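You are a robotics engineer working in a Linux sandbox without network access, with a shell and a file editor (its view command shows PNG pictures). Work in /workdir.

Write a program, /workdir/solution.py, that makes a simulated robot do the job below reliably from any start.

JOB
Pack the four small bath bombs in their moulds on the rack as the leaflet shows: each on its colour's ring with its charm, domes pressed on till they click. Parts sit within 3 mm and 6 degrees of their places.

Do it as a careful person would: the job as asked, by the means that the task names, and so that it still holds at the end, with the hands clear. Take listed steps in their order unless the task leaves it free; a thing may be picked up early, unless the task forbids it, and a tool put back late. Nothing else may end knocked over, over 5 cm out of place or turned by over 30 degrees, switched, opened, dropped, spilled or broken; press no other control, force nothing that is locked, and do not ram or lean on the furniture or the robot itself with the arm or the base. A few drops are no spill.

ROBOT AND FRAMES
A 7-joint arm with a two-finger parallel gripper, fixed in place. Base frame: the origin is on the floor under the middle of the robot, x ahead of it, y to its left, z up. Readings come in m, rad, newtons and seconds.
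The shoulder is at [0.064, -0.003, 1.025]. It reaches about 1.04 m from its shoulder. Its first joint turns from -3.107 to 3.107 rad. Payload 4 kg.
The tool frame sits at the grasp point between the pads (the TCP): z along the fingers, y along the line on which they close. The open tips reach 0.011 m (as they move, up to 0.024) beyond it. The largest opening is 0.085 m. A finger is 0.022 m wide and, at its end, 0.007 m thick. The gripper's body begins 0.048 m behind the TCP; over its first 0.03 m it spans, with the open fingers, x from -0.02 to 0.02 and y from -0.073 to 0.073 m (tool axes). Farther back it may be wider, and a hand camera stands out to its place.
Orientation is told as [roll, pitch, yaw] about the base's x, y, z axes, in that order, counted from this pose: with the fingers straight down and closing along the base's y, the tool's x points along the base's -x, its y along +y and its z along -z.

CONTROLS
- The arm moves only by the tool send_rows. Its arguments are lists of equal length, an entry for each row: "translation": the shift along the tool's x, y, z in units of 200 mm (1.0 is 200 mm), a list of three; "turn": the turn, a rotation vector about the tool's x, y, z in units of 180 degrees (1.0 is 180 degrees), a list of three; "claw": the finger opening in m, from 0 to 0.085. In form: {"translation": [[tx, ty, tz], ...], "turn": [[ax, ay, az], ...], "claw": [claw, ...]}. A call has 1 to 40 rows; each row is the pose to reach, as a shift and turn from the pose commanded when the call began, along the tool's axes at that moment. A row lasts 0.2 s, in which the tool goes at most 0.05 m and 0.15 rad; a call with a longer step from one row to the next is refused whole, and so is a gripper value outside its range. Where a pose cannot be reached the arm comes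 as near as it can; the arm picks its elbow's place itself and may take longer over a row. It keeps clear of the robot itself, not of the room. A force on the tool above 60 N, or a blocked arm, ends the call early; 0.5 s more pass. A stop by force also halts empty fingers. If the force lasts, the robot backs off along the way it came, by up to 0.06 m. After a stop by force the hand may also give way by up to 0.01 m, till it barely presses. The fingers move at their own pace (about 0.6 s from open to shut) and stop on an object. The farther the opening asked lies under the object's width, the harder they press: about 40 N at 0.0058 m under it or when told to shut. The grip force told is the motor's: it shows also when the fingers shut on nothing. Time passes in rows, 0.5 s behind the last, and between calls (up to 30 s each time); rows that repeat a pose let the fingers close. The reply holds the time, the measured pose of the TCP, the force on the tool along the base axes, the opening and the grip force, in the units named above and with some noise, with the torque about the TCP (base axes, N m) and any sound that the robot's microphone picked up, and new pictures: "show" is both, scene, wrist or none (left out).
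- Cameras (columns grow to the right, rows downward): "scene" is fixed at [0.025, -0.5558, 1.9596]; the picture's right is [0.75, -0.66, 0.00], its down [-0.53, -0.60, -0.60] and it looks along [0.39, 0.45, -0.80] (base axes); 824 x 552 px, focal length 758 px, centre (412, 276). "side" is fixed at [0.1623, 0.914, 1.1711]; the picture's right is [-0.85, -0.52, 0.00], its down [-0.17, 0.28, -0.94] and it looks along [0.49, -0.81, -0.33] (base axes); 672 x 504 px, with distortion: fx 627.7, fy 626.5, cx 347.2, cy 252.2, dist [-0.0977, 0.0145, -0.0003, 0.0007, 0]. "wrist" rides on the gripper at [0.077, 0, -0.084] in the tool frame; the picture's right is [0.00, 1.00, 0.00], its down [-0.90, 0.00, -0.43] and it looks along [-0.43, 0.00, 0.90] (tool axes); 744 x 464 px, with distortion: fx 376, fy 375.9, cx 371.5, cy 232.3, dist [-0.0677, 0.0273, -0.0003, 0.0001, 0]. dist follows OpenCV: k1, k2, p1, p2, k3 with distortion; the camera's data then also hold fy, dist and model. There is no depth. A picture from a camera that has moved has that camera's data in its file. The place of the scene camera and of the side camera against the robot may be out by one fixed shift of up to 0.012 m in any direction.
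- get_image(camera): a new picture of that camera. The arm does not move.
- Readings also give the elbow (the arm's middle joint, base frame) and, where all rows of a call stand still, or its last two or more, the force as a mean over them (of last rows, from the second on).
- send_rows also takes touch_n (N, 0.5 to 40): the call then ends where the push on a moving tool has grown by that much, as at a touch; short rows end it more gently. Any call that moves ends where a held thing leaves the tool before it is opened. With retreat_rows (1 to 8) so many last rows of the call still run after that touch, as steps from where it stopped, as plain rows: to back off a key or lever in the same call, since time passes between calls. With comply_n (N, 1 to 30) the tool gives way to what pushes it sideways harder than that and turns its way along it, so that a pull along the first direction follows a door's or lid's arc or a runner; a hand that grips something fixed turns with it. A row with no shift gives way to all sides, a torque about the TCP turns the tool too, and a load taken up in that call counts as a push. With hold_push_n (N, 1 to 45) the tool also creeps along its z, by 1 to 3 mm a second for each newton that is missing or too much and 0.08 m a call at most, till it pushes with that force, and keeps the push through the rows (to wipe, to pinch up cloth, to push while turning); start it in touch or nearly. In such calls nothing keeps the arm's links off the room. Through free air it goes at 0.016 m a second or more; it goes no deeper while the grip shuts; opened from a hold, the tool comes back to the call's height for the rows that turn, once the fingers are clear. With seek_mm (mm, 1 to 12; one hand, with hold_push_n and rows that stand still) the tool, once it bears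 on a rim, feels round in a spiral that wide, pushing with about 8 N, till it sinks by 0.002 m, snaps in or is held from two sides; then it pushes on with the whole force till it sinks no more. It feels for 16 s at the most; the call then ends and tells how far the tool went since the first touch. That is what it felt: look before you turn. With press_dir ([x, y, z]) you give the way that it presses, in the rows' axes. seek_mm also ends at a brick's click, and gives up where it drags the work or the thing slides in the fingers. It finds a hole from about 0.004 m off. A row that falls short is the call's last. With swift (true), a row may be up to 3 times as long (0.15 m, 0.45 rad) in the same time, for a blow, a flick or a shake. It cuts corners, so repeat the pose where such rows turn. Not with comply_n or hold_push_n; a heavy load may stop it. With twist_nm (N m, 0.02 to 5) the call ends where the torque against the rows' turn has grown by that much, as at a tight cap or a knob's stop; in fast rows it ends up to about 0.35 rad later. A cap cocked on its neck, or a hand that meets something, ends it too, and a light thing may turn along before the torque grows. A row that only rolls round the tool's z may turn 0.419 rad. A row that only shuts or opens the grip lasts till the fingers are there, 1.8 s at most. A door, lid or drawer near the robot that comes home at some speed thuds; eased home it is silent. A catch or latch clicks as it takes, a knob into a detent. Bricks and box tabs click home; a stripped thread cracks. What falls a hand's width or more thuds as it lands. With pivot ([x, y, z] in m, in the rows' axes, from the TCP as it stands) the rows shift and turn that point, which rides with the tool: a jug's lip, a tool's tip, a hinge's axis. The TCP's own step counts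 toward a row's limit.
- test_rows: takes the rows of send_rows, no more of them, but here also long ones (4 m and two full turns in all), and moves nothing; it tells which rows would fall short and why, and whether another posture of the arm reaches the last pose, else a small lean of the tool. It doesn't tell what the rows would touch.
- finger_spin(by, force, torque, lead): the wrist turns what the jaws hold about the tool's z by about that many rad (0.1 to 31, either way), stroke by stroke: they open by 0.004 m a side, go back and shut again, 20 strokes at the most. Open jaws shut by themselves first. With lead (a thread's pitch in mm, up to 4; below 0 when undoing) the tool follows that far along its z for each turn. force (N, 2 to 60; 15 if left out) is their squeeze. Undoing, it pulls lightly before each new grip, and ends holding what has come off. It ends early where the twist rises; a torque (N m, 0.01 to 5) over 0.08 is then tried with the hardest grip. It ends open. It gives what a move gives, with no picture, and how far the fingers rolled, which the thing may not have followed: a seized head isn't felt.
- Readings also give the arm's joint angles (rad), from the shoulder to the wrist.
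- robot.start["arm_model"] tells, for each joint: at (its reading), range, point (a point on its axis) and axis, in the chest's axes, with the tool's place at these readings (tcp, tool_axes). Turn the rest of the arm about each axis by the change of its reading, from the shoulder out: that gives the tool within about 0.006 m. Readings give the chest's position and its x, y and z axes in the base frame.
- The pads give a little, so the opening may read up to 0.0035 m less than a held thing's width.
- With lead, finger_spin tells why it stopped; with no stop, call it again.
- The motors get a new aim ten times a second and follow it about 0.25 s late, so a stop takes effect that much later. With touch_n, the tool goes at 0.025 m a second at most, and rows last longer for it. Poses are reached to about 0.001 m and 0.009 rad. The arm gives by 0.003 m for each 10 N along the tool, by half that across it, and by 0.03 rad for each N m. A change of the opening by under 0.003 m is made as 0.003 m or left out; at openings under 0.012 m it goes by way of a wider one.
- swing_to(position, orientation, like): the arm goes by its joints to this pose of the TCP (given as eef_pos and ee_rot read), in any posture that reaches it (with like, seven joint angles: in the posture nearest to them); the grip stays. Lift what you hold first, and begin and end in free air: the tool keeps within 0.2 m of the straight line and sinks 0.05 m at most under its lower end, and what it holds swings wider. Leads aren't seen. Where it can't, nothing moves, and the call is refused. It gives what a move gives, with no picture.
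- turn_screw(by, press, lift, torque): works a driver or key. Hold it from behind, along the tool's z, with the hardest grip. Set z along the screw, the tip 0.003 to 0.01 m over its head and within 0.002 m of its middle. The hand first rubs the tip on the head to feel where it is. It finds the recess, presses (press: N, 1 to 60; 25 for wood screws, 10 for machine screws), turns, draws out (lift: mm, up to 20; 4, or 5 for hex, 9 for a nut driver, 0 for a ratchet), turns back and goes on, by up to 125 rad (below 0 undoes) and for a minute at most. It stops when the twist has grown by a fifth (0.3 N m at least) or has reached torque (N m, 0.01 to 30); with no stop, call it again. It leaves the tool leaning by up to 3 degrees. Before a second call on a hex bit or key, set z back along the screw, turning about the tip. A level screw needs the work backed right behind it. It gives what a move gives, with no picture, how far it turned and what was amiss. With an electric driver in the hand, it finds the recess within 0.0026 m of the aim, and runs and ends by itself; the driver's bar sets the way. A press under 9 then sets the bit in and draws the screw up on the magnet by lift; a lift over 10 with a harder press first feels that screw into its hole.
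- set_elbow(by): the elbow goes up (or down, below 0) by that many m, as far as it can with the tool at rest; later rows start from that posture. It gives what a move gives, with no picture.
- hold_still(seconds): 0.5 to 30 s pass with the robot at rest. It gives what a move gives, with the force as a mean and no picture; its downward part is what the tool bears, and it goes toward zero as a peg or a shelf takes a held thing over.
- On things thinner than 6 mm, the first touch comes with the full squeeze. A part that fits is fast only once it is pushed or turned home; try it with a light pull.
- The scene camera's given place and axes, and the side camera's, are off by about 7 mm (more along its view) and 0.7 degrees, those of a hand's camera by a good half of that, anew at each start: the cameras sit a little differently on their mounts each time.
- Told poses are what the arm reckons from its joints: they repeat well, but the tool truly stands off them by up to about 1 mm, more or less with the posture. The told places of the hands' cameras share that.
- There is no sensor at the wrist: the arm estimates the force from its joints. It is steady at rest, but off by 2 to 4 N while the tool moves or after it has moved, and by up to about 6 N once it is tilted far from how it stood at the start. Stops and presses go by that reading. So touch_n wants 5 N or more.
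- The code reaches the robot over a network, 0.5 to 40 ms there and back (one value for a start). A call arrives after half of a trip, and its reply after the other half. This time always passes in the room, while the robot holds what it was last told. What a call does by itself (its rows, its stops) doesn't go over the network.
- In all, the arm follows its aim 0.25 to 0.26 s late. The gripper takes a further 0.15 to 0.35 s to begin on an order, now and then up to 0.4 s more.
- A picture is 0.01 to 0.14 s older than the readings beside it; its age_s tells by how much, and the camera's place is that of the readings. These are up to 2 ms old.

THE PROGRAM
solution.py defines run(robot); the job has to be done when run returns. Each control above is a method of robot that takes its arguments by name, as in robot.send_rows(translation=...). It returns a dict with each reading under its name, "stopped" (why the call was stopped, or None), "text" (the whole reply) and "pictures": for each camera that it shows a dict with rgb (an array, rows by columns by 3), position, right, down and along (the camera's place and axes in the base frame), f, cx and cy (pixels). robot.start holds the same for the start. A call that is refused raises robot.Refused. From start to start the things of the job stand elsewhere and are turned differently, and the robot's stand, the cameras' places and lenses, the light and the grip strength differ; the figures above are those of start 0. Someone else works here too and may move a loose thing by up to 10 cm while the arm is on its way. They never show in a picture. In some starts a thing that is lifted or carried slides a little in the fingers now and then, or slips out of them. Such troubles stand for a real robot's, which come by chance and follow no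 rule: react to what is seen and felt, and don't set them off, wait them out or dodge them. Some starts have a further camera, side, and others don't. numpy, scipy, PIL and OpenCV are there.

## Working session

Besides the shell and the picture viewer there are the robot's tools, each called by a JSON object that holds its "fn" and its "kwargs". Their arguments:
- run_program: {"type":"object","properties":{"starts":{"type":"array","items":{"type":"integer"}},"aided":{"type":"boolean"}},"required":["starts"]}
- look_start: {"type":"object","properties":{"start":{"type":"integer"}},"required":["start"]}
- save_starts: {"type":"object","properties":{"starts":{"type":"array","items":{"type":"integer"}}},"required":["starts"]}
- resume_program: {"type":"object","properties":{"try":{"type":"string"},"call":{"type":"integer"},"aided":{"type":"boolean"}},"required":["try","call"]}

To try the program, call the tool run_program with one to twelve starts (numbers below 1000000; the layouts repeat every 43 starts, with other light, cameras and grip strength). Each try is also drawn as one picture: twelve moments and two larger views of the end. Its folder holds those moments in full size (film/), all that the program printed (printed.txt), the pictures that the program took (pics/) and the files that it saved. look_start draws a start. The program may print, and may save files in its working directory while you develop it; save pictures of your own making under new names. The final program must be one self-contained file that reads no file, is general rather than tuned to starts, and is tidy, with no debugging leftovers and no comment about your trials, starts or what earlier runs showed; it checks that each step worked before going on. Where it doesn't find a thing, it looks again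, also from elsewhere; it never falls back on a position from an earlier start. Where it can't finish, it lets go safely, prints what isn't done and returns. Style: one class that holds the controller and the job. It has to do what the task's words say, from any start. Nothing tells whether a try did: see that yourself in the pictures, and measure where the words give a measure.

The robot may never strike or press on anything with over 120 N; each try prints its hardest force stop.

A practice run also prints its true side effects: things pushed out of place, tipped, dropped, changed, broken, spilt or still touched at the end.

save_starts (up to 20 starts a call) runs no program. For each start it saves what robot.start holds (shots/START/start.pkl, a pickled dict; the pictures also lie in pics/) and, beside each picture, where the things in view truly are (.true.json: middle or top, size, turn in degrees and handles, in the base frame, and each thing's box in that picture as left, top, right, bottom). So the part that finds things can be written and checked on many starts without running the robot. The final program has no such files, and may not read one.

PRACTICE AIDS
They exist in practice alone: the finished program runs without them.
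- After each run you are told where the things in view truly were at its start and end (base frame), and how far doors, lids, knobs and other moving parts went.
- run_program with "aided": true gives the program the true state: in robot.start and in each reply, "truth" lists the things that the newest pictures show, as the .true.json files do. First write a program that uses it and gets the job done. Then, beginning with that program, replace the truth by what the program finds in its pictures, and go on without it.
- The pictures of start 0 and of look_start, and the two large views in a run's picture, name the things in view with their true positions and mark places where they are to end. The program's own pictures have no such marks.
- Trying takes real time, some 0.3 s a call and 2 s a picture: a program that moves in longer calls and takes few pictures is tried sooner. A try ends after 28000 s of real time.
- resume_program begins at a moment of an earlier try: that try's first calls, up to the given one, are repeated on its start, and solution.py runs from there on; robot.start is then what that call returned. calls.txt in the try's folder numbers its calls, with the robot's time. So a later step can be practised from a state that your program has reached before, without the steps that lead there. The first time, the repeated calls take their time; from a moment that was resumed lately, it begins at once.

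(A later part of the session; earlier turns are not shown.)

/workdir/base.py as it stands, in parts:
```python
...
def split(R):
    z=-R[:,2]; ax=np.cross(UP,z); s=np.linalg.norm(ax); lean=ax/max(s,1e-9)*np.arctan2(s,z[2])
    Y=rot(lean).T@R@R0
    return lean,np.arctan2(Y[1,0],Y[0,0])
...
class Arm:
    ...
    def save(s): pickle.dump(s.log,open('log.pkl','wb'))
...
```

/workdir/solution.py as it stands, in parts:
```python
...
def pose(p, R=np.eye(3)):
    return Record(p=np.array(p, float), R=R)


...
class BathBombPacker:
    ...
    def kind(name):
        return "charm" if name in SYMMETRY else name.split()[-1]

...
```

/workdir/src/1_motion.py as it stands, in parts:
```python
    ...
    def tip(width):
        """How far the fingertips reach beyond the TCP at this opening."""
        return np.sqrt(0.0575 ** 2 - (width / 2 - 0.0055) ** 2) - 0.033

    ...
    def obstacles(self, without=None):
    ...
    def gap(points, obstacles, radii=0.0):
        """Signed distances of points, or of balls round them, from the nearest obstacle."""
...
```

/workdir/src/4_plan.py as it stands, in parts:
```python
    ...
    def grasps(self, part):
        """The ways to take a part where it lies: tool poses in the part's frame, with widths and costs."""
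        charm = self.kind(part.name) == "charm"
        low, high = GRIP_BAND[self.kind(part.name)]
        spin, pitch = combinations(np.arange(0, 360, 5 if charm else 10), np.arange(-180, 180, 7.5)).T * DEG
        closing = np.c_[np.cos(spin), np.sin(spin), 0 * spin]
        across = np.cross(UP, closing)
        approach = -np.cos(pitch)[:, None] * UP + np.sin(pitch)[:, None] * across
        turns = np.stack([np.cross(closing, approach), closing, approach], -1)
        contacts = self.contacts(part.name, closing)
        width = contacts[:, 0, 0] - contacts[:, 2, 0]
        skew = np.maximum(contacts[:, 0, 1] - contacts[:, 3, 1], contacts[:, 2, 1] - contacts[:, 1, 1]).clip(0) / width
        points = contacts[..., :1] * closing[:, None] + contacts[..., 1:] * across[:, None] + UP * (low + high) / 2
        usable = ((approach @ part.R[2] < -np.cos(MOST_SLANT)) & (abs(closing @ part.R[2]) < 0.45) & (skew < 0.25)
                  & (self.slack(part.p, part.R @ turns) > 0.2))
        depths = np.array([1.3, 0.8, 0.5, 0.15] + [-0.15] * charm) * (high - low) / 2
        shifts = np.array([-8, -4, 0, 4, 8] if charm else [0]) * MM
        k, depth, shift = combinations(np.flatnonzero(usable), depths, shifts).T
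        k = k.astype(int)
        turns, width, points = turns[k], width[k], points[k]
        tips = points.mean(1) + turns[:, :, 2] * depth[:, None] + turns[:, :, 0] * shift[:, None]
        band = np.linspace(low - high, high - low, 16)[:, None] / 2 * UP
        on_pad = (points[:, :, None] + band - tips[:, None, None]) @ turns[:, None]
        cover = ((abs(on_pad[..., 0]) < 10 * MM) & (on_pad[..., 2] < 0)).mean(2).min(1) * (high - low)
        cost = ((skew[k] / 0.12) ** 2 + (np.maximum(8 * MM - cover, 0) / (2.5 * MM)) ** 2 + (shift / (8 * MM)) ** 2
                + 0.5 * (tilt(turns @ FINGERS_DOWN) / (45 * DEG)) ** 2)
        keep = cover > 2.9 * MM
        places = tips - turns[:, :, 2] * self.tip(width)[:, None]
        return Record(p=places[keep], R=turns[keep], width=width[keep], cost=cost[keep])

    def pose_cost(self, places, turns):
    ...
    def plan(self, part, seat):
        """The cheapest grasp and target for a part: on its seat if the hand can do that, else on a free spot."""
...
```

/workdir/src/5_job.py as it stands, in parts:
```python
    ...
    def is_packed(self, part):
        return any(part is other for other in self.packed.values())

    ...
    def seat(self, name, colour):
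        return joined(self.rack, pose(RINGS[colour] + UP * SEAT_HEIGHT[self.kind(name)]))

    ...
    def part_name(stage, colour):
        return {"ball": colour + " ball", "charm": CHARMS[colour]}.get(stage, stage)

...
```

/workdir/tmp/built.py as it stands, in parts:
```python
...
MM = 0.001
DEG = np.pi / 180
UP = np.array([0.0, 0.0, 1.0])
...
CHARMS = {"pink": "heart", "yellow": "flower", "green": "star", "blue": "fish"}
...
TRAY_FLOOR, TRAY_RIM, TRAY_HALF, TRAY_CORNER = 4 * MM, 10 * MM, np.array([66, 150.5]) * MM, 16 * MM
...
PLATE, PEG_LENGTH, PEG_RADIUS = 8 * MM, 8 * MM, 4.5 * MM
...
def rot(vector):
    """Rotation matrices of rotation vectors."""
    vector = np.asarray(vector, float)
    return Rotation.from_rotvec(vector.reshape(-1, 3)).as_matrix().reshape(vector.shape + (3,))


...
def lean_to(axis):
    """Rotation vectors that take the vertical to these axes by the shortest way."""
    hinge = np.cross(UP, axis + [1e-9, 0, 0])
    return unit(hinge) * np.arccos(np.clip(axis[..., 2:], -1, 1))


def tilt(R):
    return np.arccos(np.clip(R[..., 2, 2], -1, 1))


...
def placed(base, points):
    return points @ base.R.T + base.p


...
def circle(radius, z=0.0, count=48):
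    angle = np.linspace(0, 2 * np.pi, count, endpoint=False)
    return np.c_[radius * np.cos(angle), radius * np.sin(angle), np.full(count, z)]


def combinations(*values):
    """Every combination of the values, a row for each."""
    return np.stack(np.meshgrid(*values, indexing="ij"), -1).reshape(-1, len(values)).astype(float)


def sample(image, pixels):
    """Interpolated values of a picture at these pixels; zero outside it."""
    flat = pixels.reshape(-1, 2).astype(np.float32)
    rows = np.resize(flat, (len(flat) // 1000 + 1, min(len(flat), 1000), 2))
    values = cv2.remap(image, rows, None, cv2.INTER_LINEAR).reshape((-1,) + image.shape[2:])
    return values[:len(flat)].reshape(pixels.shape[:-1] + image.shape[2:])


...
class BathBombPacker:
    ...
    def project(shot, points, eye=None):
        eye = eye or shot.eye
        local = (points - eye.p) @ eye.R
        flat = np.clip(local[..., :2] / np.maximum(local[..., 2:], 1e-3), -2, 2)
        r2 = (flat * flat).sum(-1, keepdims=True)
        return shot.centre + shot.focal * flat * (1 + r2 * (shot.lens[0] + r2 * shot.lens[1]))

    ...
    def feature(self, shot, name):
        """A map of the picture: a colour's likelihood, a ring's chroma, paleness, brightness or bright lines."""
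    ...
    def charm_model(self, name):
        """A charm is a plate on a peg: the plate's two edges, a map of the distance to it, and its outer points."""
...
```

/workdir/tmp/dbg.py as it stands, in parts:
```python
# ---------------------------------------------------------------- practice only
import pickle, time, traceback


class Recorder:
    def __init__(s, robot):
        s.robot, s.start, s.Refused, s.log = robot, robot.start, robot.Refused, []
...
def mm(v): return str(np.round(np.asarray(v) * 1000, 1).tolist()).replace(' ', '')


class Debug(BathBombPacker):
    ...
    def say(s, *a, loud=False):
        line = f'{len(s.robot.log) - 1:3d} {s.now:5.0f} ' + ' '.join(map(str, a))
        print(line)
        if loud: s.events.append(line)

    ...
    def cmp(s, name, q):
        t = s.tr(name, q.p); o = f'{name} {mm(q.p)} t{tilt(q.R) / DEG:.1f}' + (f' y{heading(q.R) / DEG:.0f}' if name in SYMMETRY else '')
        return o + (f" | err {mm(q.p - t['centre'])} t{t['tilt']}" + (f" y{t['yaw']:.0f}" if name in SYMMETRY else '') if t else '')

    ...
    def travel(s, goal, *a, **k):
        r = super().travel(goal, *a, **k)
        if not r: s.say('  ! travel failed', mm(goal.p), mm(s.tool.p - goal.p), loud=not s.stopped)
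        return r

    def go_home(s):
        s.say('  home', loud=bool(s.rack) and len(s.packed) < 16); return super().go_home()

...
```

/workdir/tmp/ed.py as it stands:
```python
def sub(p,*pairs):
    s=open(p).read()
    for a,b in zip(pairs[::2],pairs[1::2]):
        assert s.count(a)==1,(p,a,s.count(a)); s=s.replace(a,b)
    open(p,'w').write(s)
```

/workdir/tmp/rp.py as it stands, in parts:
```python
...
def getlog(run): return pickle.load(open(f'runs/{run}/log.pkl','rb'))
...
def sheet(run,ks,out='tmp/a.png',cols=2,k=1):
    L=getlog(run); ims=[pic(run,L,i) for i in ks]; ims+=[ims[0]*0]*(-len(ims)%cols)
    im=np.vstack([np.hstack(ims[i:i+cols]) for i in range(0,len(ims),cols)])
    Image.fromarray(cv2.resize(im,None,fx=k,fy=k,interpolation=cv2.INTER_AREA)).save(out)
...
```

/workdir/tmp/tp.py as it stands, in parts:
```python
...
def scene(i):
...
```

```bash
cd /workdir && cat > tmp/u1.py <<'E'
from tmp.t11 import *
b,S=at('017_start21',[147,148,149,151])
ims=[]
for s in S:
    u,v=b.project(s,np.array([.554,.358,.755])).astype(int)
    ims.append(cv2.resize(np.pad(s.raw,((200,200),(200,200),(0,0)))[v+200-90:v+200+90,u+200-110:u+200+110],None,fx=2.5,fy=2.5,interpolation=cv2.INTER_CUBIC))
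Image.fromarray(np.vstack([np.hstack(ims[:2]),np.hstack(ims[2:])])).save('tmp/a.png')
E
python -m tmp.u1; sed -n 1,22p runs/017_start21/printed.txt
```

```text
  0     0   home
  5    13   rack True [-1.0,-1.9,0.0]
  6    16   rack True [-1.5,-1.4,0.0]
  7    21   rack True [-2.5,2.9,0.0]
  8    25   rack True [1.3,2.7,-0.0]
  8    25   mount 5 1.0 [-0.8,-3.4,0.3,-1.5,-1.1,-6.3]
 10    30     guarded free [0.4,-0.5,-0.3] [ 1.   0.6 -0.1]
 11    32     guarded TOUCH [0.2,-0.3,11.4] [0.2 0.9 0.5]
 11    32   feel -0.6 [0.2,-0.3,-0.6] lean 0 [0.2 0.9 0.5]
 11    32   mount 5 1.0 [-0.8,-3.7,0.8,-1.8,-0.9,-6.9]
 12    34 rack [666.1,-51.0,757.7] -88.9 table 739.7 mount [-0.8,-3.7,0.8,-1.8,-0.9,-6.9] white [177.  182.5 174. ] leaflet [703.0,155.5,801.0]
 14    41 stock [636.1,-341.0,739.7] tray None
 14    41       cup [567.5,-296.0,758.4] t2.0 | err [-1.5,1.0,0.4] t0
 14    41       cup [567.3,-208.6,757.7] t1.3 | err [-1.7,1.4,-0.3] t0
 14    41       cup [567.9,-382.5,758.7] t1.4 | err [-1.1,1.5,0.7] t0
 14    41       cup [568.1,-469.4,758.6] t1.2 | err [-0.9,1.6,0.6] t0
 14    41       dome [653.5,-208.8,769.2] t0.1 | err [-1.5,1.2,0.2] t0
 14    41       dome [653.9,-295.7,769.1] t0.3 | err [-1.1,1.3,0.1] t0
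 14    41       dome [654.3,-382.7,769.0] t0.4 | err [-0.7,1.3,0.0] t0
 14    41       dome [654.4,-469.6,769.2] t0.3 | err [-0.6,-85.6,0.2] t0
 16    52 stock [606.1,219.0,739.7] tray [577.9,221.2,749.7]
 16    52       pink ball [604.4,185.4,767.1] t0.6 | err [-1.6,0.4,0.1] t0
```

View /workdir/tmp/a.png

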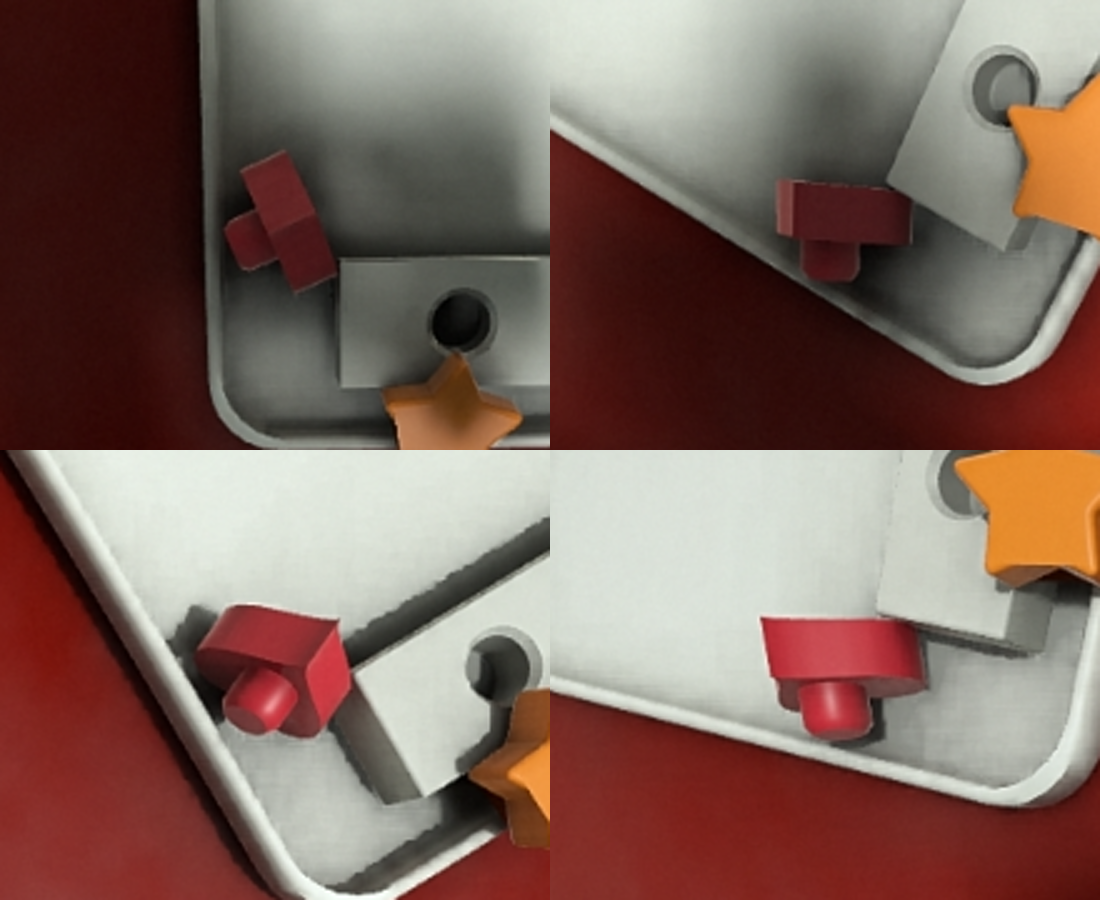

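```bash
cd /workdir && sed -n 30,130p runs/017_start26/printed.txt | cut -c1-150; cat tmp/tj.py
```

```text
 16    56       fish [622.0,225.7,753.1] t88.5 y-53 | err [-1.0,-1.3,1.1] t90 y-85
 16    56 BRING cup pink
 18    67   inspect True 2 cup [625.7,-157.0,757.8] t0.3 | err [-0.3,-1.0,-0.2] t0 support=0.86 n0
 18    67   plan cost 0.1 w 57.0 spare 14.0 lean 0->0 seated True lift 0.0 cpu 0.2
 20    72     guarded free [0.1,0.1,0.1] [ 0.2 -0.6  0.5]
 20    72   at grasp True [-0.4,0.3,-0.1] support=1.00 n0 cup [625.7,-157.0,757.8] t0.3 | err [-0.3,-1.0,-0.2] t0
 21    74     claw 51.5 55.4 18.5
 23    83   in hand [0.0,0.0,0.0] 0.0 none cup [747.0,42.3,802.6] t0.1 | err [0.0,-0.7,-0.4] t1
 24    85     guarded free [-0.2,-0.2,0.1] [-1.3 -0.8  1.3]
 25    87     guarded free [0.4,-0.7,1.8] [-1.8 -1.2  3.1]
 25    87   set down True [0.4,-0.6,0.3]
 26    89     claw 66.0 65.9 0.0
 29    97   inspect True 2 cup [747.4,41.2,765.2] t0.8 | err [-0.6,-0.8,0.2] t0 support=0.99 n0
 29    97   misplacement cup 0.45 [0.4,-1.2,0.6] 0.8
 29    97 BRING cup yellow
 31   103   inspect True 2 cup [625.3,-243.6,757.4] t0.4 | err [-0.7,-0.6,-0.6] t0 support=0.99 n0
 31   103   plan cost 0.1 w 57.0 spare 14.0 lean 0->0 seated True lift 0.0 cpu 0.2
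 33   110     guarded free [0.0,-0.0,0.4] [-1.4 -1.2  0.4]
 33   110   at grasp True [0.2,-0.1,-0.0] support=0.85 n0 cup [625.3,-243.6,757.4] t0.4 | err [-0.7,-0.6,-0.6] t0
 34   112     claw 51.5 56.9 18.6
 35   116   in hand [0.0,0.0,0.0] 0.0 none cup [747.0,-43.1,801.7] t0.1 | err [-1.0,-0.1,-0.3] t0
 36   118     guarded free [-0.1,0.2,-0.8] [ 0.1 -0.4  0.6]
 37   120     guarded free [1.0,-0.2,1.5] [ 0.3 -0.5  3.5]
 37   120   set down True [1.0,-0.2,0.0]
 38   121     claw 66.0 65.9 0.0
 41   129   inspect True 2 cup [748.3,-45.0,764.5] t0.8 | err [0.3,-1.0,-0.5] t0 support=0.95 n0
 41   129   misplacement cup 0.61 [1.4,-1.1,-0.1] 0.8
 41   129 BRING cup green
 43   135   inspect True 2 cup [625.7,-330.8,757.4] t0.5 | err [-0.3,-0.8,-0.6] t0 support=1.00 n0
 43   135   plan cost 0.1 w 57.0 spare 14.0 lean 1->0 seated True lift 0.0 cpu 0.2
 45   141     guarded free [-0.2,-0.3,0.4] [-0.4 -1.6  0.2]
 45   141   at grasp True [-0.5,-0.5,-0.1] support=0.79 n0 cup [625.7,-330.8,757.4] t0.5 | err [-0.3,-0.8,-0.6] t0
 46   142     claw 51.5 56.5 18.4
 47   146   ! stopped stopped in row 17: the held thing left the tool; the commanded pose is
 47   146   ! travel failed [660.6,42.0,822.2] [-0.6,1.0,0.6]
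 47   146   ! lost cup [660.0,43.0,822.8]
 49   153   inspect False 2 cup [660.2,42.9,769.6] t0.5 | err [1.2,27.9,-2.4] t0 none
 51   160 stock [660.2,42.9,739.6] tray [627.6,259.5,749.6]
 51   160       dome [711.3,-243.8,767.9] t0.3 | err [-0.7,-0.8,-1.1] t0
 51   160       fish [622.0,225.7,753.1] t88.5 y-53 | err [-1.0,-1.3,1.1] t90 y-85
 51   160       pink ball [653.2,222.0,766.7] t0.2 | err [-0.8,-1.0,-0.3] t0
 51   160       green ball [653.8,148.2,766.8] t0.9 | err [-1.2,-0.8,-0.2] t0
 51   160       blue ball [652.8,296.0,766.3] t0.6 | err [-1.2,-1.0,-0.7] t0
 51   160       heart [585.4,293.5,753.6] t5.0 y-88 | err [-1.6,-0.5,-2.4] t0 y-90
 51   160       dome [711.6,-157.3,768.0] t0.6 | err [-0.4,-1.3,-1.0] t0
 53   172   inspect True 2 cup [608.3,-411.3,757.9] t0.9 | err [-0.7,-0.3,-0.1] t0 support=0.83 n0
 53   172   plan cost 0.1 w 57.0 spare 14.0 lean 1->0 seated True lift 0.0 cpu 0.1
 55   177     guarded free [-0.4,-0.1,-0.4] [-0.4 -0.8  1.5]
 55   177   at grasp True [-0.2,-0.3,-0.1] support=0.82 n0 cup [608.3,-411.3,757.9] t0.9 | err [-0.7,-0.3,-0.1] t0
 56   179     claw 51.5 56.5 18.3
 57   183   in hand [0.0,0.0,0.0] 0.0 none cup [661.3,41.7,805.2] t0.3 | err [-0.7,-0.3,0.2] t1
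 58   185     guarded TOUCH [0.5,0.3,22.3] [-2.  -0.2  0.6]
 58   185   set down False [0.6,0.4,34.3]
 59   186   in hand [0.0,0.0,0.0] 0.0 none cup [661.2,40.7,802.1] t0.3 | err [-0.8,-0.3,0.1] t1
 60   188     guarded TOUCH [0.4,0.2,21.7] [-0.5  0.   1.4]
 60   188   set down False [0.4,0.2,33.7]
 61   189   in hand [0.0,0.0,0.0] 0.0 none cup [660.4,41.4,802.3] t0.1 | err [-0.6,-0.6,-0.7] t1
 62   191     guarded TOUCH [-1.4,0.3,22.1] [-0.5 -0.7  0.2]
 62   191   set down False [-1.4,0.3,34.1]
 63   192   in hand [0.0,0.0,0.0] 0.0 none cup [661.4,41.3,802.3] t0.4 | err [-0.6,-0.7,-0.7] t1
 64   194     guarded TOUCH [0.4,-0.6,22.1] [-1.  -0.3  0. ]
 64   194   set down False [0.3,-0.6,34.1]
 65   196   in hand [0.0,0.0,0.0] 0.0 none cup [660.1,40.7,802.0] t0.1 | err [-0.9,-0.3,-1.0] t1
 66   197     guarded TOUCH [1.5,-0.5,22.3] [-1.8 -0.3  1. ]
 66   197   set down False [1.5,-0.5,34.3]
 67   198   in hand [0.0,0.0,0.0] 0.0 none cup [660.5,40.9,802.2] t0.1 | err [-0.5,-0.1,-0.8] t1
 68   200     guarded TOUCH [0.2,0.6,22.1] [-0.5 -0.4 -0.4]
 68   200   set down False [0.2,0.7,34.1]
 69   204   in hand [0.0,0.0,-1.2] 0.6 support=0.90 n0 cup [607.3,-411.6,796.9] t1.4 | err [-0.7,-0.6,-0.1] t1
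 70   206     guarded free [-0.2,0.0,0.2] [-0.7 -0.8 -0.6]
 71   208     guarded free [0.5,0.4,1.5] [-1.3 -0.5  2.8]
 71   208   set down True [0.5,0.4,0.0]
 72   210     claw 66.0 66.2 0.1
 75   219   inspect True 2 cup [609.4,-411.3,757.8] t0.7 | err [-0.6,-0.3,-0.2] t0 support=0.96 n0
 75   219   plan cost 0.1 w 57.0 spare 14.0 lean 1->0 seated True lift 0.0 cpu 0.1
 77   224     guarded free [0.2,-0.1,0.2] [-0.9 -0.2  1.1]
 77   224   at grasp True [0.1,-0.2,-0.1] support=0.76 n0 cup [609.4,-411.3,757.8] t0.7 | err [-0.6,-0.3,-0.2] t0
 78   226     claw 51.5 56.2 18.4
 79   230   in hand [0.0,0.0,0.0] 0.0 none cup [662.2,41.2,803.7] t0.1 | err [0.2,-0.8,-0.3] t0
 80   232     guarded free [0.4,0.3,0.2] [-1.  -0.9  0.4]
 81   234     guarded free [0.2,0.1,2.2] [-2.1 -2.3  3.8]
 81   234   set down True [0.2,0.2,0.7]
 82   236     claw 66.0 65.9 0.0
 85   245   inspect True 2 cup [662.0,41.1,764.0] t0.3 | err [0.0,-0.9,-1.0] t0 support=0.74 n0
 85   245   misplacement cup 0.41 [0.9,-0.7,-0.5] 0.3
 85   245 BRING cup blue
 87   252 stock [661.2,-44.2,739.6] tray [627.6,259.5,749.6]
 87   252       dome [711.3,-331.2,768.2] t0.0 | err [-0.7,-1.2,-0.8] t0
 87   252       dome [711.3,-243.8,767.9] t0.3 | err [-0.7,-0.8,-1.1] t0
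 87   252       fish [622.0,225.7,753.1] t88.5 y-53 | err [-1.0,-1.3,1.1] t90 y-85
 87   252       pink ball [653.2,222.0,766.7] t0.2 | err [-0.8,-1.0,-0.3] t0
 87   252       cup [713.7,-235.1,763.7] t0.5 | err [-34.3,-191.1,-1.3] t0
 87   252       cup [660.9,-44.1,764.3] t4.0 | err [-1.1,-0.1,-0.7] t0
 87   252       green ball [653.6,148.0,767.0] t1.4 | err [-1.4,-1.0,-0.0] t0
 87   252       dome [711.4,-156.9,768.4] t0.7 | err [-0.6,-0.9,-0.6] t0
 89   262   inspect True 2 cup [662.5,-44.6,764.0] t1.4 | err [0.5,-0.6,-1.0] t0 support=0.65 n0
 89   262   misplacement cup 0.54 [1.4,-0.6,-0.6] 1.4
 89   262 REVIEW cup
 91   268   misplacement cup 0.42 [0.9,-0.9,0.2] 0.6
 91   268   misplacement cup 0.23 [0.2,-0.6,0.2] 1.2
 91   268   misplacement cup 0.43 [-0.3,-0.8,0.0] 2.6
# jumps of things that the hand was not holding
from tmp.rp import *
import glob,sys,re
for run in [r.split('/')[-1] for g in sys.argv[1:] for r in sorted(glob.glob('runs/'+g))]:
    L=getlog(run); last={}; held=False; lastk={}; out=[]
    grip=[r.get('grasp_force',0)>5 and r.get('width',0)>.005 for _,_,r in L]
    for k,(n,kw,r) in enumerate(L):
        if 'left the tool' in str(r.get('stopped')): out.append(f'  {k} SLIP z={r["eef_pos"][2]:.3f} w={L[k-1][2]["width"]:.3f}')
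        T=r.get('truth') or []
        names=[t['name'] for t in T]
        for t in T:
            key=t['name']; c=np.array(t['centre'])
            if key in('mould cup','mould dome'):
                continue
            if key in last and np.linalg.norm(c-last[key])>.004:
                near=any(grip[j] and min(np.linalg.norm(L[j][2]['eef_pos']-c),np.linalg.norm(L[j][2]['eef_pos']-last[key]))<.045 for j in range(lastk[key],k+1))
                if not near: out.append(f"  {lastk[key]}-{k} {key} {((c-last[key])*1e3).round()} t{t['tilt']} tool-dist {np.linalg.norm(r['eef_pos']-c):.2f} held {grip[k]}")
            last[key]=c; lastk[key]=k
        for key in('mould cup','mould dome'):
            C=np.array([t['centre'] for t in T if t['name']==key])
            if len(C):
                old=last.get(key,np.zeros((0,3)))
                for c in C:
                    if len(old)>=3 and np.linalg.norm(old-c,axis=1).min()>.004 and c[2]<.775 and not any(grip[j] and np.linalg.norm(L[j][2]['eef_pos']-c)<.06 for j in range(max(k-6,0),k+1)) and k>16:
                        out.append(f"  {k} {key} at {c} tool-dist {np.linalg.norm(r['eef_pos']-c):.2f} held {grip[k]}")
                last[key]=np.vstack([old,C])
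    print(run); print('\n'.join(out[:6]))
```

```bash
cd /workdir && grep -H "lost\|left the tool" runs/*/printed.txt | sort -u | cut -c1-170 | head -50
```

```text
runs/011_start1/printed.txt:  ! lift [0.611 0.323 0.87 ] 0.0408 ['stopped in row 3: the held thing left the tool; the commanded pose is now the measured one']
runs/011_start2/printed.txt:  ! lift [0.662 0.297 0.87 ] 0.04 ['stopped in row 3: the held thing left the tool; the commanded pose is now the measured one']
runs/017_start15/printed.txt:180   495   ! lost fish [596.9,173.6,784.1]
runs/017_start15/printed.txt:180   495   ! stopped stopped in row 1: the held thing left the tool; the commanded pose is 
runs/017_start17/printed.txt:114   341   ! lost green ball [561.3,142.5,810.2]
runs/017_start17/printed.txt:114   341   ! stopped stopped in row 5: the held thing left the tool; the commanded pose is 
runs/017_start26/printed.txt: 47   146   ! lost cup [660.0,43.0,822.8]
runs/017_start26/printed.txt: 47   146   ! stopped stopped in row 17: the held thing left the tool; the commanded pose is
runs/017_start26/printed.txt:195   562   ! lost fish [627.0,225.3,797.0]
runs/017_start26/printed.txt:195   562   ! stopped stopped in row 3: the held thing left the tool; the commanded pose is 
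```

```bash
cd /workdir && python - <<'E'
from tmp.rp import *
L=getlog('017_start26')
for k in range(46,90):
    T=[t for t in L[k][2].get('truth') or [] if t['name']=='mould cup']
    if T: print(k,[(np.round(np.array(t['centre'])*1e3).astype(int).tolist(),t['tilt']) for t in T])
sheet('017_start26',[48,49,57,69],k=.8)
E
sed -n '/BRING dome/,$p' runs/017_start26/printed.txt | cut -c1-150 | tail -60 | head -42
```

```text
46 [([748, 42, 765], 0), ([748, -44, 765], 0), ([626, -330, 758], 0), ([609, -411, 758], 0)]
47 [([748, 42, 765], 0), ([748, -44, 765], 0), ([659, 15, 772], 0), ([609, -411, 758], 0)]
48 [([748, 42, 765], 0), ([748, -44, 765], 0), ([659, 15, 772], 0), ([609, -411, 758], 0)]
49 [([748, 42, 765], 0), ([748, -44, 765], 0), ([659, 15, 772], 0), ([609, -411, 758], 0)]
50 [([748, 42, 765], 0), ([748, -44, 765], 0), ([659, 15, 772], 0), ([609, -411, 758], 0)]
51 [([748, 42, 765], 0), ([748, -44, 765], 0), ([659, 15, 772], 0), ([609, -411, 758], 0)]
52 [([748, 42, 765], 0), ([748, -44, 765], 0), ([659, 15, 772], 0), ([609, -411, 758], 0)]
53 [([748, 42, 765], 0), ([748, -44, 765], 0), ([659, 15, 772], 0), ([609, -411, 758], 0)]
54 [([748, 42, 765], 0), ([748, -44, 765], 0), ([659, 15, 772], 0), ([609, -411, 758], 0)]
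55 [([748, 42, 765], 0), ([748, -44, 765], 0), ([659, 15, 772], 0), ([609, -411, 758], 0)]
56 [([748, 42, 765], 0), ([748, -44, 765], 0), ([659, 15, 772], 0), ([609, -411, 758], 1)]
57 [([748, 42, 765], 0), ([748, -44, 765], 0), ([659, 15, 772], 0), ([662, 42, 805], 1)]
58 [([748, 42, 765], 0), ([748, -44, 765], 0), ([660, 16, 773], 6), ([662, 43, 799], 1)]
59 [([748, 42, 765], 0), ([748, -44, 765], 0), ([660, 15, 772], 0), ([662, 41, 802], 1)]
60 [([748, 42, 765], 0), ([748, -44, 765], 0), ([660, 16, 774], 8), ([662, 43, 799], 1)]
61 [([748, 42, 765], 0), ([748, -44, 765], 0), ([660, 14, 772], 0), ([661, 42, 803], 1)]
62 [([748, 42, 765], 0), ([748, -44, 765], 0), ([661, 14, 773], 6), ([662, 43, 799], 0)]
63 [([748, 42, 765], 0), ([748, -44, 765], 0), ([661, 12, 772], 0), ([662, 42, 803], 1)]
64 [([748, 42, 765], 0), ([748, -44, 765], 0), ([661, 13, 773], 5), ([662, 43, 799], 1)]
65 [([748, 42, 765], 0), ([748, -44, 765], 0), ([661, 12, 772], 0), ([661, 41, 803], 1)]
66 [([748, 42, 765], 0), ([748, -44, 765], 0), ([661, 13, 773], 2), ([661, 42, 800], 1)]
67 [([748, 42, 765], 0), ([748, -44, 765], 0), ([661, 12, 772], 0), ([661, 41, 803], 1)]
68 [([748, 42, 765], 0), ([748, -44, 765], 0), ([661, 13, 773], 3), ([661, 42, 799], 1)]
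69 [([748, 42, 765], 0), ([748, -44, 765], 0), ([662, -44, 765], 0), ([608, -411, 797], 1)]
70 [([748, 42, 765], 0), ([748, -44, 765], 0), ([662, -44, 765], 0), ([609, -411, 770], 1)]
71 [([748, 42, 765], 0), ([748, -44, 765], 0), ([662, -44, 765], 0), ([610, -411, 758], 0)]
72 [([748, 42, 765], 0), ([748, -44, 765], 0), ([662, -44, 765], 0), ([610, -411, 758], 0)]
73 [([748, 42, 765], 0), ([748, -44, 765], 0), ([662, -44, 765], 0), ([610, -411, 758], 0)]
74 [([748, 42, 765], 0), ([748, -44, 765], 0), ([662, -44, 765], 0), ([610, -411, 758], 0)]
75 [([748, 42, 765], 0), ([748, -44, 765], 0), ([662, -44, 765], 0), ([610, -411, 758], 0)]
76 [([748, 42, 765], 0), ([748, -44, 765], 0), ([662, -44, 765], 0), ([610, -411, 758], 0)]
77 [([748, 42, 765], 0), ([748, -44, 765], 0), ([662, -44, 765], 0), ([610, -411, 758], 0)]
78 [([748, 42, 765], 0), ([748, -44, 765], 0), ([662, -44, 765], 0), ([611, -411, 758], 0)]
79 [([748, 42, 765], 0), ([748, -44, 765], 0), ([662, -44, 765], 0), ([662, 42, 804], 0)]
80 [([748, 42, 765], 0), ([748, -44, 765], 0), ([662, -44, 765], 0), ([662, 42, 777], 0)]
81 [([748, 42, 765], 0), ([748, -44, 765], 0), ([662, -44, 765], 0), ([662, 42, 765], 0)]
82 [([748, 42, 765], 0), ([748, -44, 765], 0), ([662, -44, 765], 0), ([662, 42, 765], 0)]
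83 [([748, 42, 765], 0), ([748, -44, 765], 0), ([662, -44, 765], 0), ([662, 42, 765], 0)]
84 [([748, 42, 765], 0), ([748, -44, 765], 0), ([662, -44, 765], 0), ([662, 42, 765], 0)]
85 [([748, 42, 765], 0), ([748, -44, 765], 0), ([662, -44, 765], 0), ([662, 42, 765], 0)]
86 [([748, 42, 765], 0), ([748, -44, 765], 0), ([662, -44, 765], 0), ([662, 42, 765], 0)]
87 [([748, 42, 765], 0), ([748, -44, 765], 0), ([662, -44, 765], 0), ([662, 42, 765], 0)]
88 [([748, 42, 765], 0), ([748, -44, 765], 0), ([662, -44, 765], 0), ([662, 42, 765], 0)]
89 [([748, 42, 765], 0), ([748, -44, 765], 0), ([662, -44, 765], 0), ([662, 42, 765], 0)]
272   762     guarded free [0.3,0.1,3.8] [-0.1  0.2  9.7]
273   763     guarded free [0.9,-0.2,3.6] [-2.3  0.6 13.7]
274   764      heard: snap
274   764     guarded free [0.5,-0.1,3.0] [-1.8 -0.9 18.1]
275   765   press True 1
275   765 BRING dome green
277   773   inspect True 2 dome [710.8,-417.9,768.6] t0.4 | err [-1.2,-174.9,-0.4] t0 support=0.76 n0
277   773   plan cost 1.0 w 58.0 spare 14.0 lean 15->15 seated True lift 0.0 cpu 0.1
279   780     guarded free [0.2,0.1,0.5] [ 0.1  0.1 -0.4]
279   780   at grasp True [0.4,-0.8,-0.1] support=0.94 n0 dome [710.8,-417.9,768.6] t0.4 | err [-1.2,-174.9,-0.4] t0
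280   782     claw 52.5 56.9 12.1
281   790   in hand [0.0,0.0,0.5] 0.1 support=0.80 n0 dome [659.9,42.2,856.2] t0.2 | err [-88.1,-0.8,59.2] t0
282   792     guarded free [0.5,0.3,-0.1] [-1.3 -0.9 -0.1]
283   793     guarded free [-0.5,-0.1,-0.2] [-1.  -0.7  0.7]
284   795     guarded free [0.0,-0.3,-0.3] [-0.6 -0.1 -0.3]
284   795   set down True [0.0,-0.3,-1.8]
285   797     claw 67.0 67.0 0.1
288   804     guarded free [-0.1,-0.1,0.4] [-1.2 -0.4  0.7]
289   806     guarded TOUCH [0.8,0.1,7.8] [-0.1 -1.   1.8]
289   806   feel -0.2 [0.8,0.1,-0.2] lean 0 [-0.1 -1.   1.8]
291   808     guarded free [0.4,0.0,3.8] [-0.6 -0.5 11.7]
292   809     guarded free [0.7,0.3,3.7] [-1.2  0.1 16.6]
293   810      heard: snap
293   810     guarded free [1.2,-0.1,3.2] [-3.   0.  21.4]
294   811   press True 1
294   811 BRING dome blue
296   820 stock [661.1,-43.8,739.6] tray [627.6,259.5,749.6]
296   820       cup [713.7,-235.1,763.7] t0.5 | err [-34.3,-192.1,-1.3] t0
298   827 stock [674.1,-290.7,739.6] tray [627.6,259.5,749.6]
298   827       cup [713.7,-235.1,763.7] t0.5 | err [-34.3,-192.1,-1.3] t0
300   835 stock [644.1,269.3,739.6] tray [626.3,259.8,749.6]
302   840 stock [644.1,-0.7,739.6] tray [626.3,259.8,749.6]
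302   840       cup [713.7,-235.1,763.7] t0.5 | err [-34.3,-192.1,-1.3] t0
304   847 stock [624.1,499.3,739.6] tray [626.5,260.0,749.6]
306   855 stock [804.1,-0.7,739.6] tray [626.5,260.0,749.6]
306   855       cup [713.7,-235.1,763.7] t0.5 | err [-34.3,-192.1,-1.3] t0
308   865 stock [644.1,-500.7,739.6] tray [626.5,260.0,749.6]
308   865       cup [713.7,-235.1,763.7] t0.5 | err [-34.3,-192.1,-1.3] t0
310   875 stock [804.1,-250.7,739.6] tray [626.5,260.0,749.6]
310   875       cup [713.7,-235.1,763.7] t0.5 | err [-34.3,-192.1,-1.3] t0
310   875 !! FAILED dome blue
310   875   home
```

View /workdir/tmp/a.png

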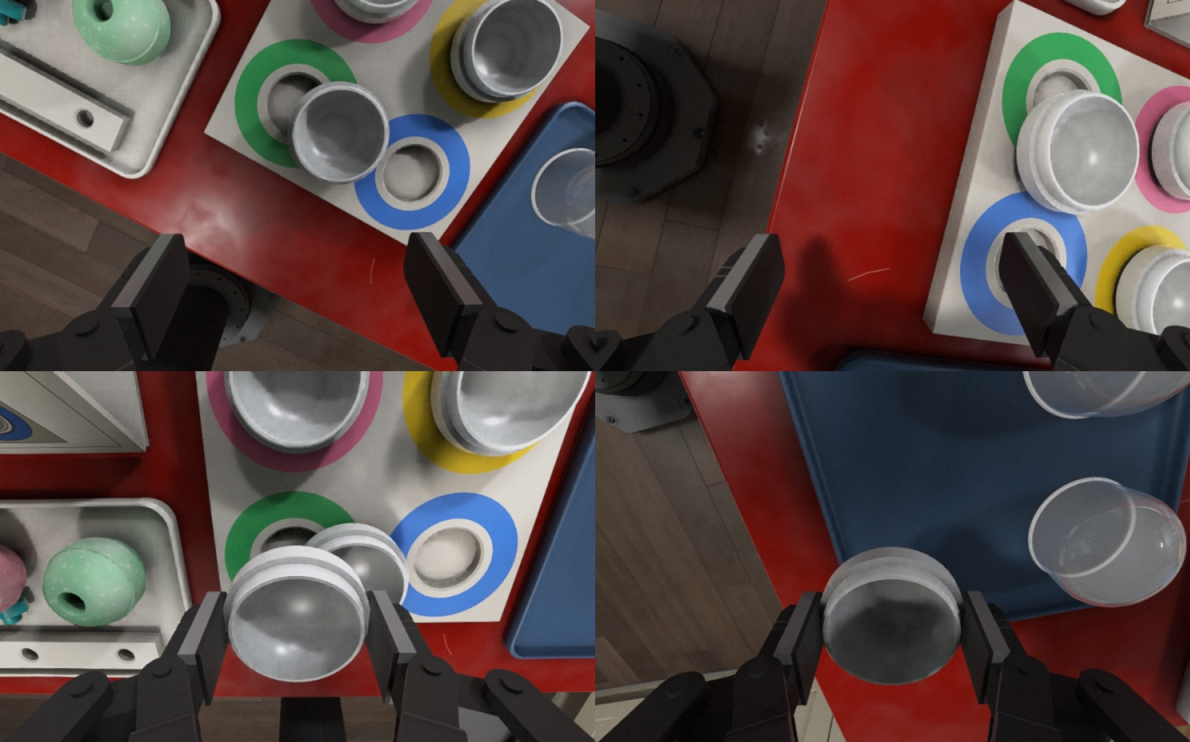

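```bash
cd /workdir && cat tmp/off.py tmp/ed.py && python - <<'E'
from tmp.ed import sub
sub('src/4_plan.py','''        return Record(p=places[keep], R=turns[keep], width=width[keep], cost=cost[keep])
''','''        found = Record(p=places[keep], R=turns[keep], width=width[keep], cost=cost[keep])
        if charm and abs(part.R[2, 2]) < 0.6:
            return Record(**{key: np.concatenate([vars(found)[key], more])
                             for key, more in vars(self.face_grasps()).items()})
        return found

    def face_grasps(self):
        """The ways to take a charm that lies on its edge by its face and the end of its peg."""
        spin, side, depth, shift = combinations(np.arange(0, 360, 7.5) * DEG, [-1, 1], np.arange(-1.5, 5, 1.5) * MM,
                                                np.arange(-8, 9, 4) * MM).T
        approach, closing = np.c_[np.cos(spin), np.sin(spin), 0 * spin], side[:, None] * UP
        across, width = np.cross(closing, approach), PLATE + PEG_LENGTH
        return Record(p=approach * (depth - self.tip(width))[:, None] + across * shift[:, None],
                      R=np.stack([across, closing, approach], -1), width=width + 0 * spin,
                      cost=4 + (depth / (3 * MM) - 1.5) ** 2 + (shift / (6 * MM)) ** 2)
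''')
E
cat > tmp/tq.py <<'E'
# planner on randomly dropped charms
from tmp.tp import *
from scipy.spatial import ConvexHull
def stable(b,name):
    P=b.charm_model(name).corners; H=ConvexHull(P); com=np.array([0,0,.0025]); out=[]
    for s,e in zip(H.simplices,H.equations):
        n=e[:3]; q=com-(com@n+e[3])*n; A=np.c_[P[s[1]]-P[s[0]],P[s[2]]-P[s[0]]]; w=np.linalg.lstsq(A,q-P[s[0]],rcond=None)[0]
        if w.min()>-1e-6 and w.sum()<1+1e-6: out.append(-n)
    return out
if __name__=='__main__':
  rng=np.random.default_rng(int(sys.argv[1])); where=sys.argv[2]; res=[]
  for it in range(int(sys.argv[3])):
    b=scene(int(rng.choice([3,6,9,14,22,38])))
    for st in ('cup','ball'):
        for c in CHARMS:
            n=b.part_name(st,c); p=[p for p in b.parts if p.name==n and not b.is_packed(p)][0]; s=b.seat(n,c); p.p,p.R=s.p,s.R; b.packed[st,c]=p
    c=rng.choice(list(CHARMS)); name=CHARMS[c]; part=[p for p in b.parts if p.name==name][0]; U=stable(b,name); O=b.obstacles(part)
    while True:
        u=U[rng.integers(len(U))]; R=rot(UP*rng.uniform(0,6.28))@rot(lean_to(u)).T
        if where=='tray': p=placed(b.tray,np.array([rng.uniform(-.06,.06),rng.uniform(-.145,.145),0])); z=b.table+TRAY_FLOOR
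        else: p=placed(b.rack,np.array([rng.uniform(-.08,.08),rng.uniform(-.08,.08),0])); z=b.rack.p[2]
        P=b.charm_model(name).corners@R.T; p[2]=z-P[:,2].min()+1e-4; g=b.gap(p+P[P[:,2]>P[:,2].min()+.003],O).min()
        if 0<g<(.0025 if where=='tray' else .1): break
    part.p,part.R=p,R; t=time.time(); r=b.plan(part,b.seat(name,c)); loc=(p-(b.tray if where=='tray' else b.rack).p)@(b.tray if where=='tray' else b.rack).R
    print(name,(loc*1e3).round(),f't{tilt(R)/DEG:.0f}', r and f'c{r.cost:.0f} w{r.width*1e3:.0f} {r.target.seated} ->t{tilt(r.target.R)/DEG:.0f}',f'{time.time()-t:.1f}s'); res.append(r is not None)
  print(np.mean(res))
E
python -m tmp.mk dbg; (python -m tmp.tq 0 tray 30 > tmp/q1.txt &  python -m tmp.tq 1 rack 20 > tmp/q2.txt; wait); cat tmp/q1.txt tmp/q2.txt
```

```text
# offline harness
from tmp.ds import *
from tmp.mk import source
import time
open('/workdir/tmp/built.py','w').write(source())
from tmp.built import *
from scipy.spatial.transform import Rotation
if not hasattr(BathBombPacker,'tip'):
    BathBombPacker.tip=staticmethod(lambda w: 0.011+np.sqrt(0.0575**2-(w/2-0.0055)**2)-0.044)
def blank():
    b=BathBombPacker.__new__(BathBombPacker); b.mount=np.zeros(6); b.white=np.array([190.,180,165]); b.table=.74; b.leaflet=None; b.tray=None; b.rack=None; b.parts={}; b.models={}; return b
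def dev(b,r):
    c=r['pictures']['wrist']; R=Rotation.from_euler('xyz',r['ee_rot']).as_matrix()@FINGERS_DOWN
    b.tool=pose(c['position']-R@CAMERA_AT,R); b.width=r['width']; s=b.develop(c); s.truth=r.get('truth'); s.tag=r.get('tag'); s.tool=b.tool; return s
def ready(s):
    b=blank(); b.mount,b.white,b.rack=pickle.load(open('tmp/CAL.pkl','rb'))[s]; b.rack=pose(*b.rack); b.table=b.rack.p[2]-.018
    return b,[dev(b,r) for r in load(s)]
def draw(im,shot,P,col=(0,255,0),k=1,o=(0,0)):
    for u,v in (BathBombPacker.project(shot,P)-o)*k: cv2.circle(im,(int(round(u)),int(round(v))),1,col,-1)
def sub(p,*pairs):
    s=open(p).read()
    for a,b in zip(pairs[::2],pairs[1::2]):
        assert s.count(a)==1,(p,a,s.count(a)); s=s.replace(a,b)
    open(p,'w').write(s)
star [58. 54.  4.] t90 c30 w24 False ->t45 0.6s
star [-17.  21.   4.] t90 c35 w24 False ->t45 0.6s
flower [ 51. -17.   2.] t47 c5 w25 True ->t0 0.6s
fish [ 57. 113.   7.] t90 c21 w16 True ->t0 0.1s
flower [  26. -140.    2.] t47 c6 w26 True ->t0 0.9s
heart [  51. -126.    2.] t0 c1 w23 True ->t0 2.2s
fish [ 55. -38.   2.] t0 c2 w25 True ->t0 0.9s
star [-14. -20.   4.] t90 c35 w24 False ->t45 0.6s
flower [46.  3.  7.] t90 c33 w25 False ->t45 0.4s
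flower [ 33. 139.   6.] t90 c15 w26 True ->t0 0.4s
star [-21. 143.   2.] t0 c1 w24 True ->t0 1.7s
flower [ -13. -124.    6.] t90 c42 w16 False ->t45 0.8s
flower [  -9. -133.    2.] t47 c7 w25 True ->t0 0.5s
flower [  53. -118.    2.] t180 c74 w26 False ->t180 1.5s
heart [ 10. 133.   3.] t42 c7 w23 True ->t0 0.2s
star [  9. 140.   4.] t90 c17 w24 True ->t0 0.4s
fish [  47. -131.    2.] t90 c42 w16 False ->t45 0.6s
star [-38. 137.   2.] t180 None 1.2s
fish [45. 29.  3.] t40 c4 w16 True ->t0 0.2s
flower [-12. 136.   2.] t0 c1 w26 True ->t0 1.3s
fish [ 49. 128.   1.] t67 c30 w25 False ->t45 0.5s
star [58. 92.  2.] t0 c1 w24 True ->t0 1.3s
flower [-15. -84.   7.] t90 c34 w25 False ->t45 0.7s
star [ 47. -79.   2.] t53 c5 w24 True ->t0 0.8s
heart [-16.  99.   8.] t90 c34 w22 False ->t45 0.4s
flower [-20.  77.   6.] t90 c16 w26 True ->t0 0.3s
star [  12. -137.    4.] t90 c12 w24 True ->t0 0.7s
heart [-19.  45.   2.] t90 None 0.3s
heart [-16. 119.   2.] t180 c72 w24 False ->t180 1.1s
fish [-19.  17.   2.] t90 c25 w25 True ->t0 0.5s
0.9333333333333333
star [ -7. -70.   8.] t53 None 0.6s
flower [-56.  -3.   8.] t47 None 1.0s
fish [-76.  28.  13.] t90 c42 w16 False ->t45 0.5s
flower [  0. -68.   9.] t44 c7 w26 True ->t0 0.7s
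heart [-59.   1.   8.] t90 None 0.5s
fish [-77.  -1.   7.] t67 c32 w25 False ->t45 1.3s
star [-76.  -9.  10.] t90 c34 w24 False ->t45 0.4s
flower [  2. -57.  12.] t90 c43 w16 False ->t45 0.6s
star [ 6. -8.  9.] t44 c6 w24 True ->t0 1.1s
fish [ 17. -75.  13.] t90 c41 w16 False ->t45 0.6s
heart [-62.  -5.   9.] t41 c7 w22 True ->t0 1.0s
fish [ 19. -75.   7.] t66 c15 w25 True ->t0 0.9s
fish [-76. -70.  13.] t90 c41 w16 False ->t45 0.5s
fish [ -0. -12.   8.] t0 c2 w26 True ->t0 2.0s
fish [-7. 54.  8.] t90 c32 w25 False ->t45 0.9s
heart [ 77. -80.  10.] t90 c41 w16 False ->t45 0.8s
flower [-73. -69.  13.] t90 c21 w25 True ->t0 0.6s
heart [ 4. -3.  8.] t53 c23 w25 False ->t0 1.2s
star [20. -0.  8.] t53 c38 w24 False ->t53 0.7s
heart [-10.  21.   8.] t0 c12 w25 True ->t0 1.2s
0.85
```

```bash
cd /workdir && cat tmp/mk.py && python - <<'E'
from tmp.ed import sub
sub('tmp/dbg.py','''        r = super().travel(goal, *a, **k)
''','''        s.carrying = s.held is not None; r = super().travel(goal, *a, **k); s.carrying = False
''','''    def go_home(s):
''','''    carrying, rng, drops = False, None, 0

    def command(s, control, **a):
        s.rng = s.rng or np.random.default_rng(int(abs(s.robot.start['eef_pos']).sum() * 1e6) + SEED)
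        if s.carrying and s.held and len(a.get('claw', [])) > 6 and s.rng.random() < DROP.get(s.kind(s.held.part.name), 0):
            n = len(a['claw']); k = int(s.rng.integers(2, n - 2)) if s.rng.random() < .4 else int(s.rng.integers(n // 2, n - 2))
            for key in ('translation', 'turn', 'claw'): a[key] = a[key][:k + 3]
            a['claw'][k:] = [float(min(s.width + .012, .085))] * len(a['claw'][k:])
            super().command(control, **a); s.stopped = 'the held thing left the tool'; s.drops += 1
            s.say('  TEST DROP', s.held.part.name, mm(s.tool.p), s.cmp(s.held.part.name, pose(np.append(s.tool.p[:2], .77)))); return False
        return super().command(control, **a)

    def go_home(s):
''','''import pickle, time, traceback
''','''import pickle, time, traceback
DROP, SEED, LAST = {}, 0, 'dome'
#SETTINGS
STAGES = STAGES[:STAGES.index(LAST) + 1]
''')
E
cat > tmp/mk.py <<'E'
import glob,sys
def source(): return ''.join(open(f).read().rstrip('\n')+'\n\n' for f in sorted(glob.glob('/workdir/src/[0-9]_*.py'))).rstrip('\n')+'\n'
if __name__=='__main__':
    s=source()
    if 'dbg' in sys.argv[1:]: s+=open('/workdir/tmp/dbg.py').read().replace('#SETTINGS','\n'.join(sys.argv[2:]))
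    open('/workdir/solution.py','w').write(s); compile(s,'solution.py','exec'); print(len(s.splitlines()),'lines')
E
```

```text
import glob,sys
def source(): return ''.join(open(f).read() for f in sorted(glob.glob('/workdir/src/[0-9]_*.py')))
if __name__=='__main__':
    open('/workdir/solution.py','w').write(source()+(open('/workdir/tmp/dbg.py').read() if 'dbg' in sys.argv else ''))
```

```bash
cd /workdir && cat > tmp/u2.py <<'E'
from tmp.t11 import *
import glob
out={'cup':[],'dome':[]}
for run in [r.split('/')[-1] for r in sorted(glob.glob('runs/01[67]_*'))]:
    L=getlog(run); ks=[k for k in range(13,60) if 'wrist' in (L[k][2].get('pictures') or {})]
    b,S=at(run,ks); o={'cup':[],'dome':[]}
    for s in S:
        for t in s.truth or []:
            n=t['name'].split()[-1]
            if t['name'] in('mould cup','mould dome'):
                P=np.array(t['centre'])+circle(.015,.0134 if n=='cup' else -.0233,12); px=b.project(s,P)
                if sample(s.free,px).min()>.9 and np.linalg.norm(s.eye.p-t['centre'])<.4: o[n].append(np.median(sample(b.feature(s,'hsv'),px)[:,1]))
    print(run,*[f"{n} {np.percentile(v,[0,10,50,90,100]).round(2)}" for n,v in o.items()])
E
python -m tmp.u2
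```

```text
016_start1 cup [0.05 0.06 0.07 0.07 0.07] dome [0.13 0.13 0.19 0.23 0.29]
016_start13 cup [0.06 0.07 0.1  0.11 0.11] dome [0.14 0.18 0.21 0.27 0.28]
016_start17 cup [0.01 0.02 0.02 0.04 0.06] dome [0.08 0.11 0.15 0.2  0.26]
016_start18 cup [0.06 0.1  0.15 0.16 0.17] dome [0.2  0.22 0.26 0.3  0.31]
016_start42 cup [0.06 0.06 0.07 0.07 0.08] dome [0.15 0.17 0.21 0.24 0.27]
016_start5 cup [0.01 0.01 0.02 0.05 0.08] dome [0.07 0.12 0.15 0.18 0.19]
017_start10 cup [0.05 0.05 0.06 0.08 0.08] dome [0.14 0.15 0.19 0.2  0.27]
017_start15 cup [0.02 0.03 0.03 0.06 0.06] dome [0.08 0.12 0.16 0.19 0.2 ]
017_start17 cup [0.01 0.02 0.02 0.04 0.08] dome [0.12 0.12 0.14 0.19 0.26]
017_start19 cup [0.05 0.05 0.06 0.07 0.08] dome [0.12 0.15 0.18 0.24 0.24]
017_start21 cup [0.05 0.05 0.05 0.07 0.08] dome [0.1  0.13 0.17 0.21 0.22]
017_start26 cup [0.02 0.02 0.03 0.06 0.06] dome [0.1  0.1  0.16 0.2  0.22]
017_start29 cup [0.   0.01 0.01 0.04 0.05] dome [0.14 0.14 0.16 0.18 0.19]
017_start8 cup [0.01 0.01 0.01 0.04 0.06] dome [0.08 0.1  0.14 0.19 0.2 ]
```

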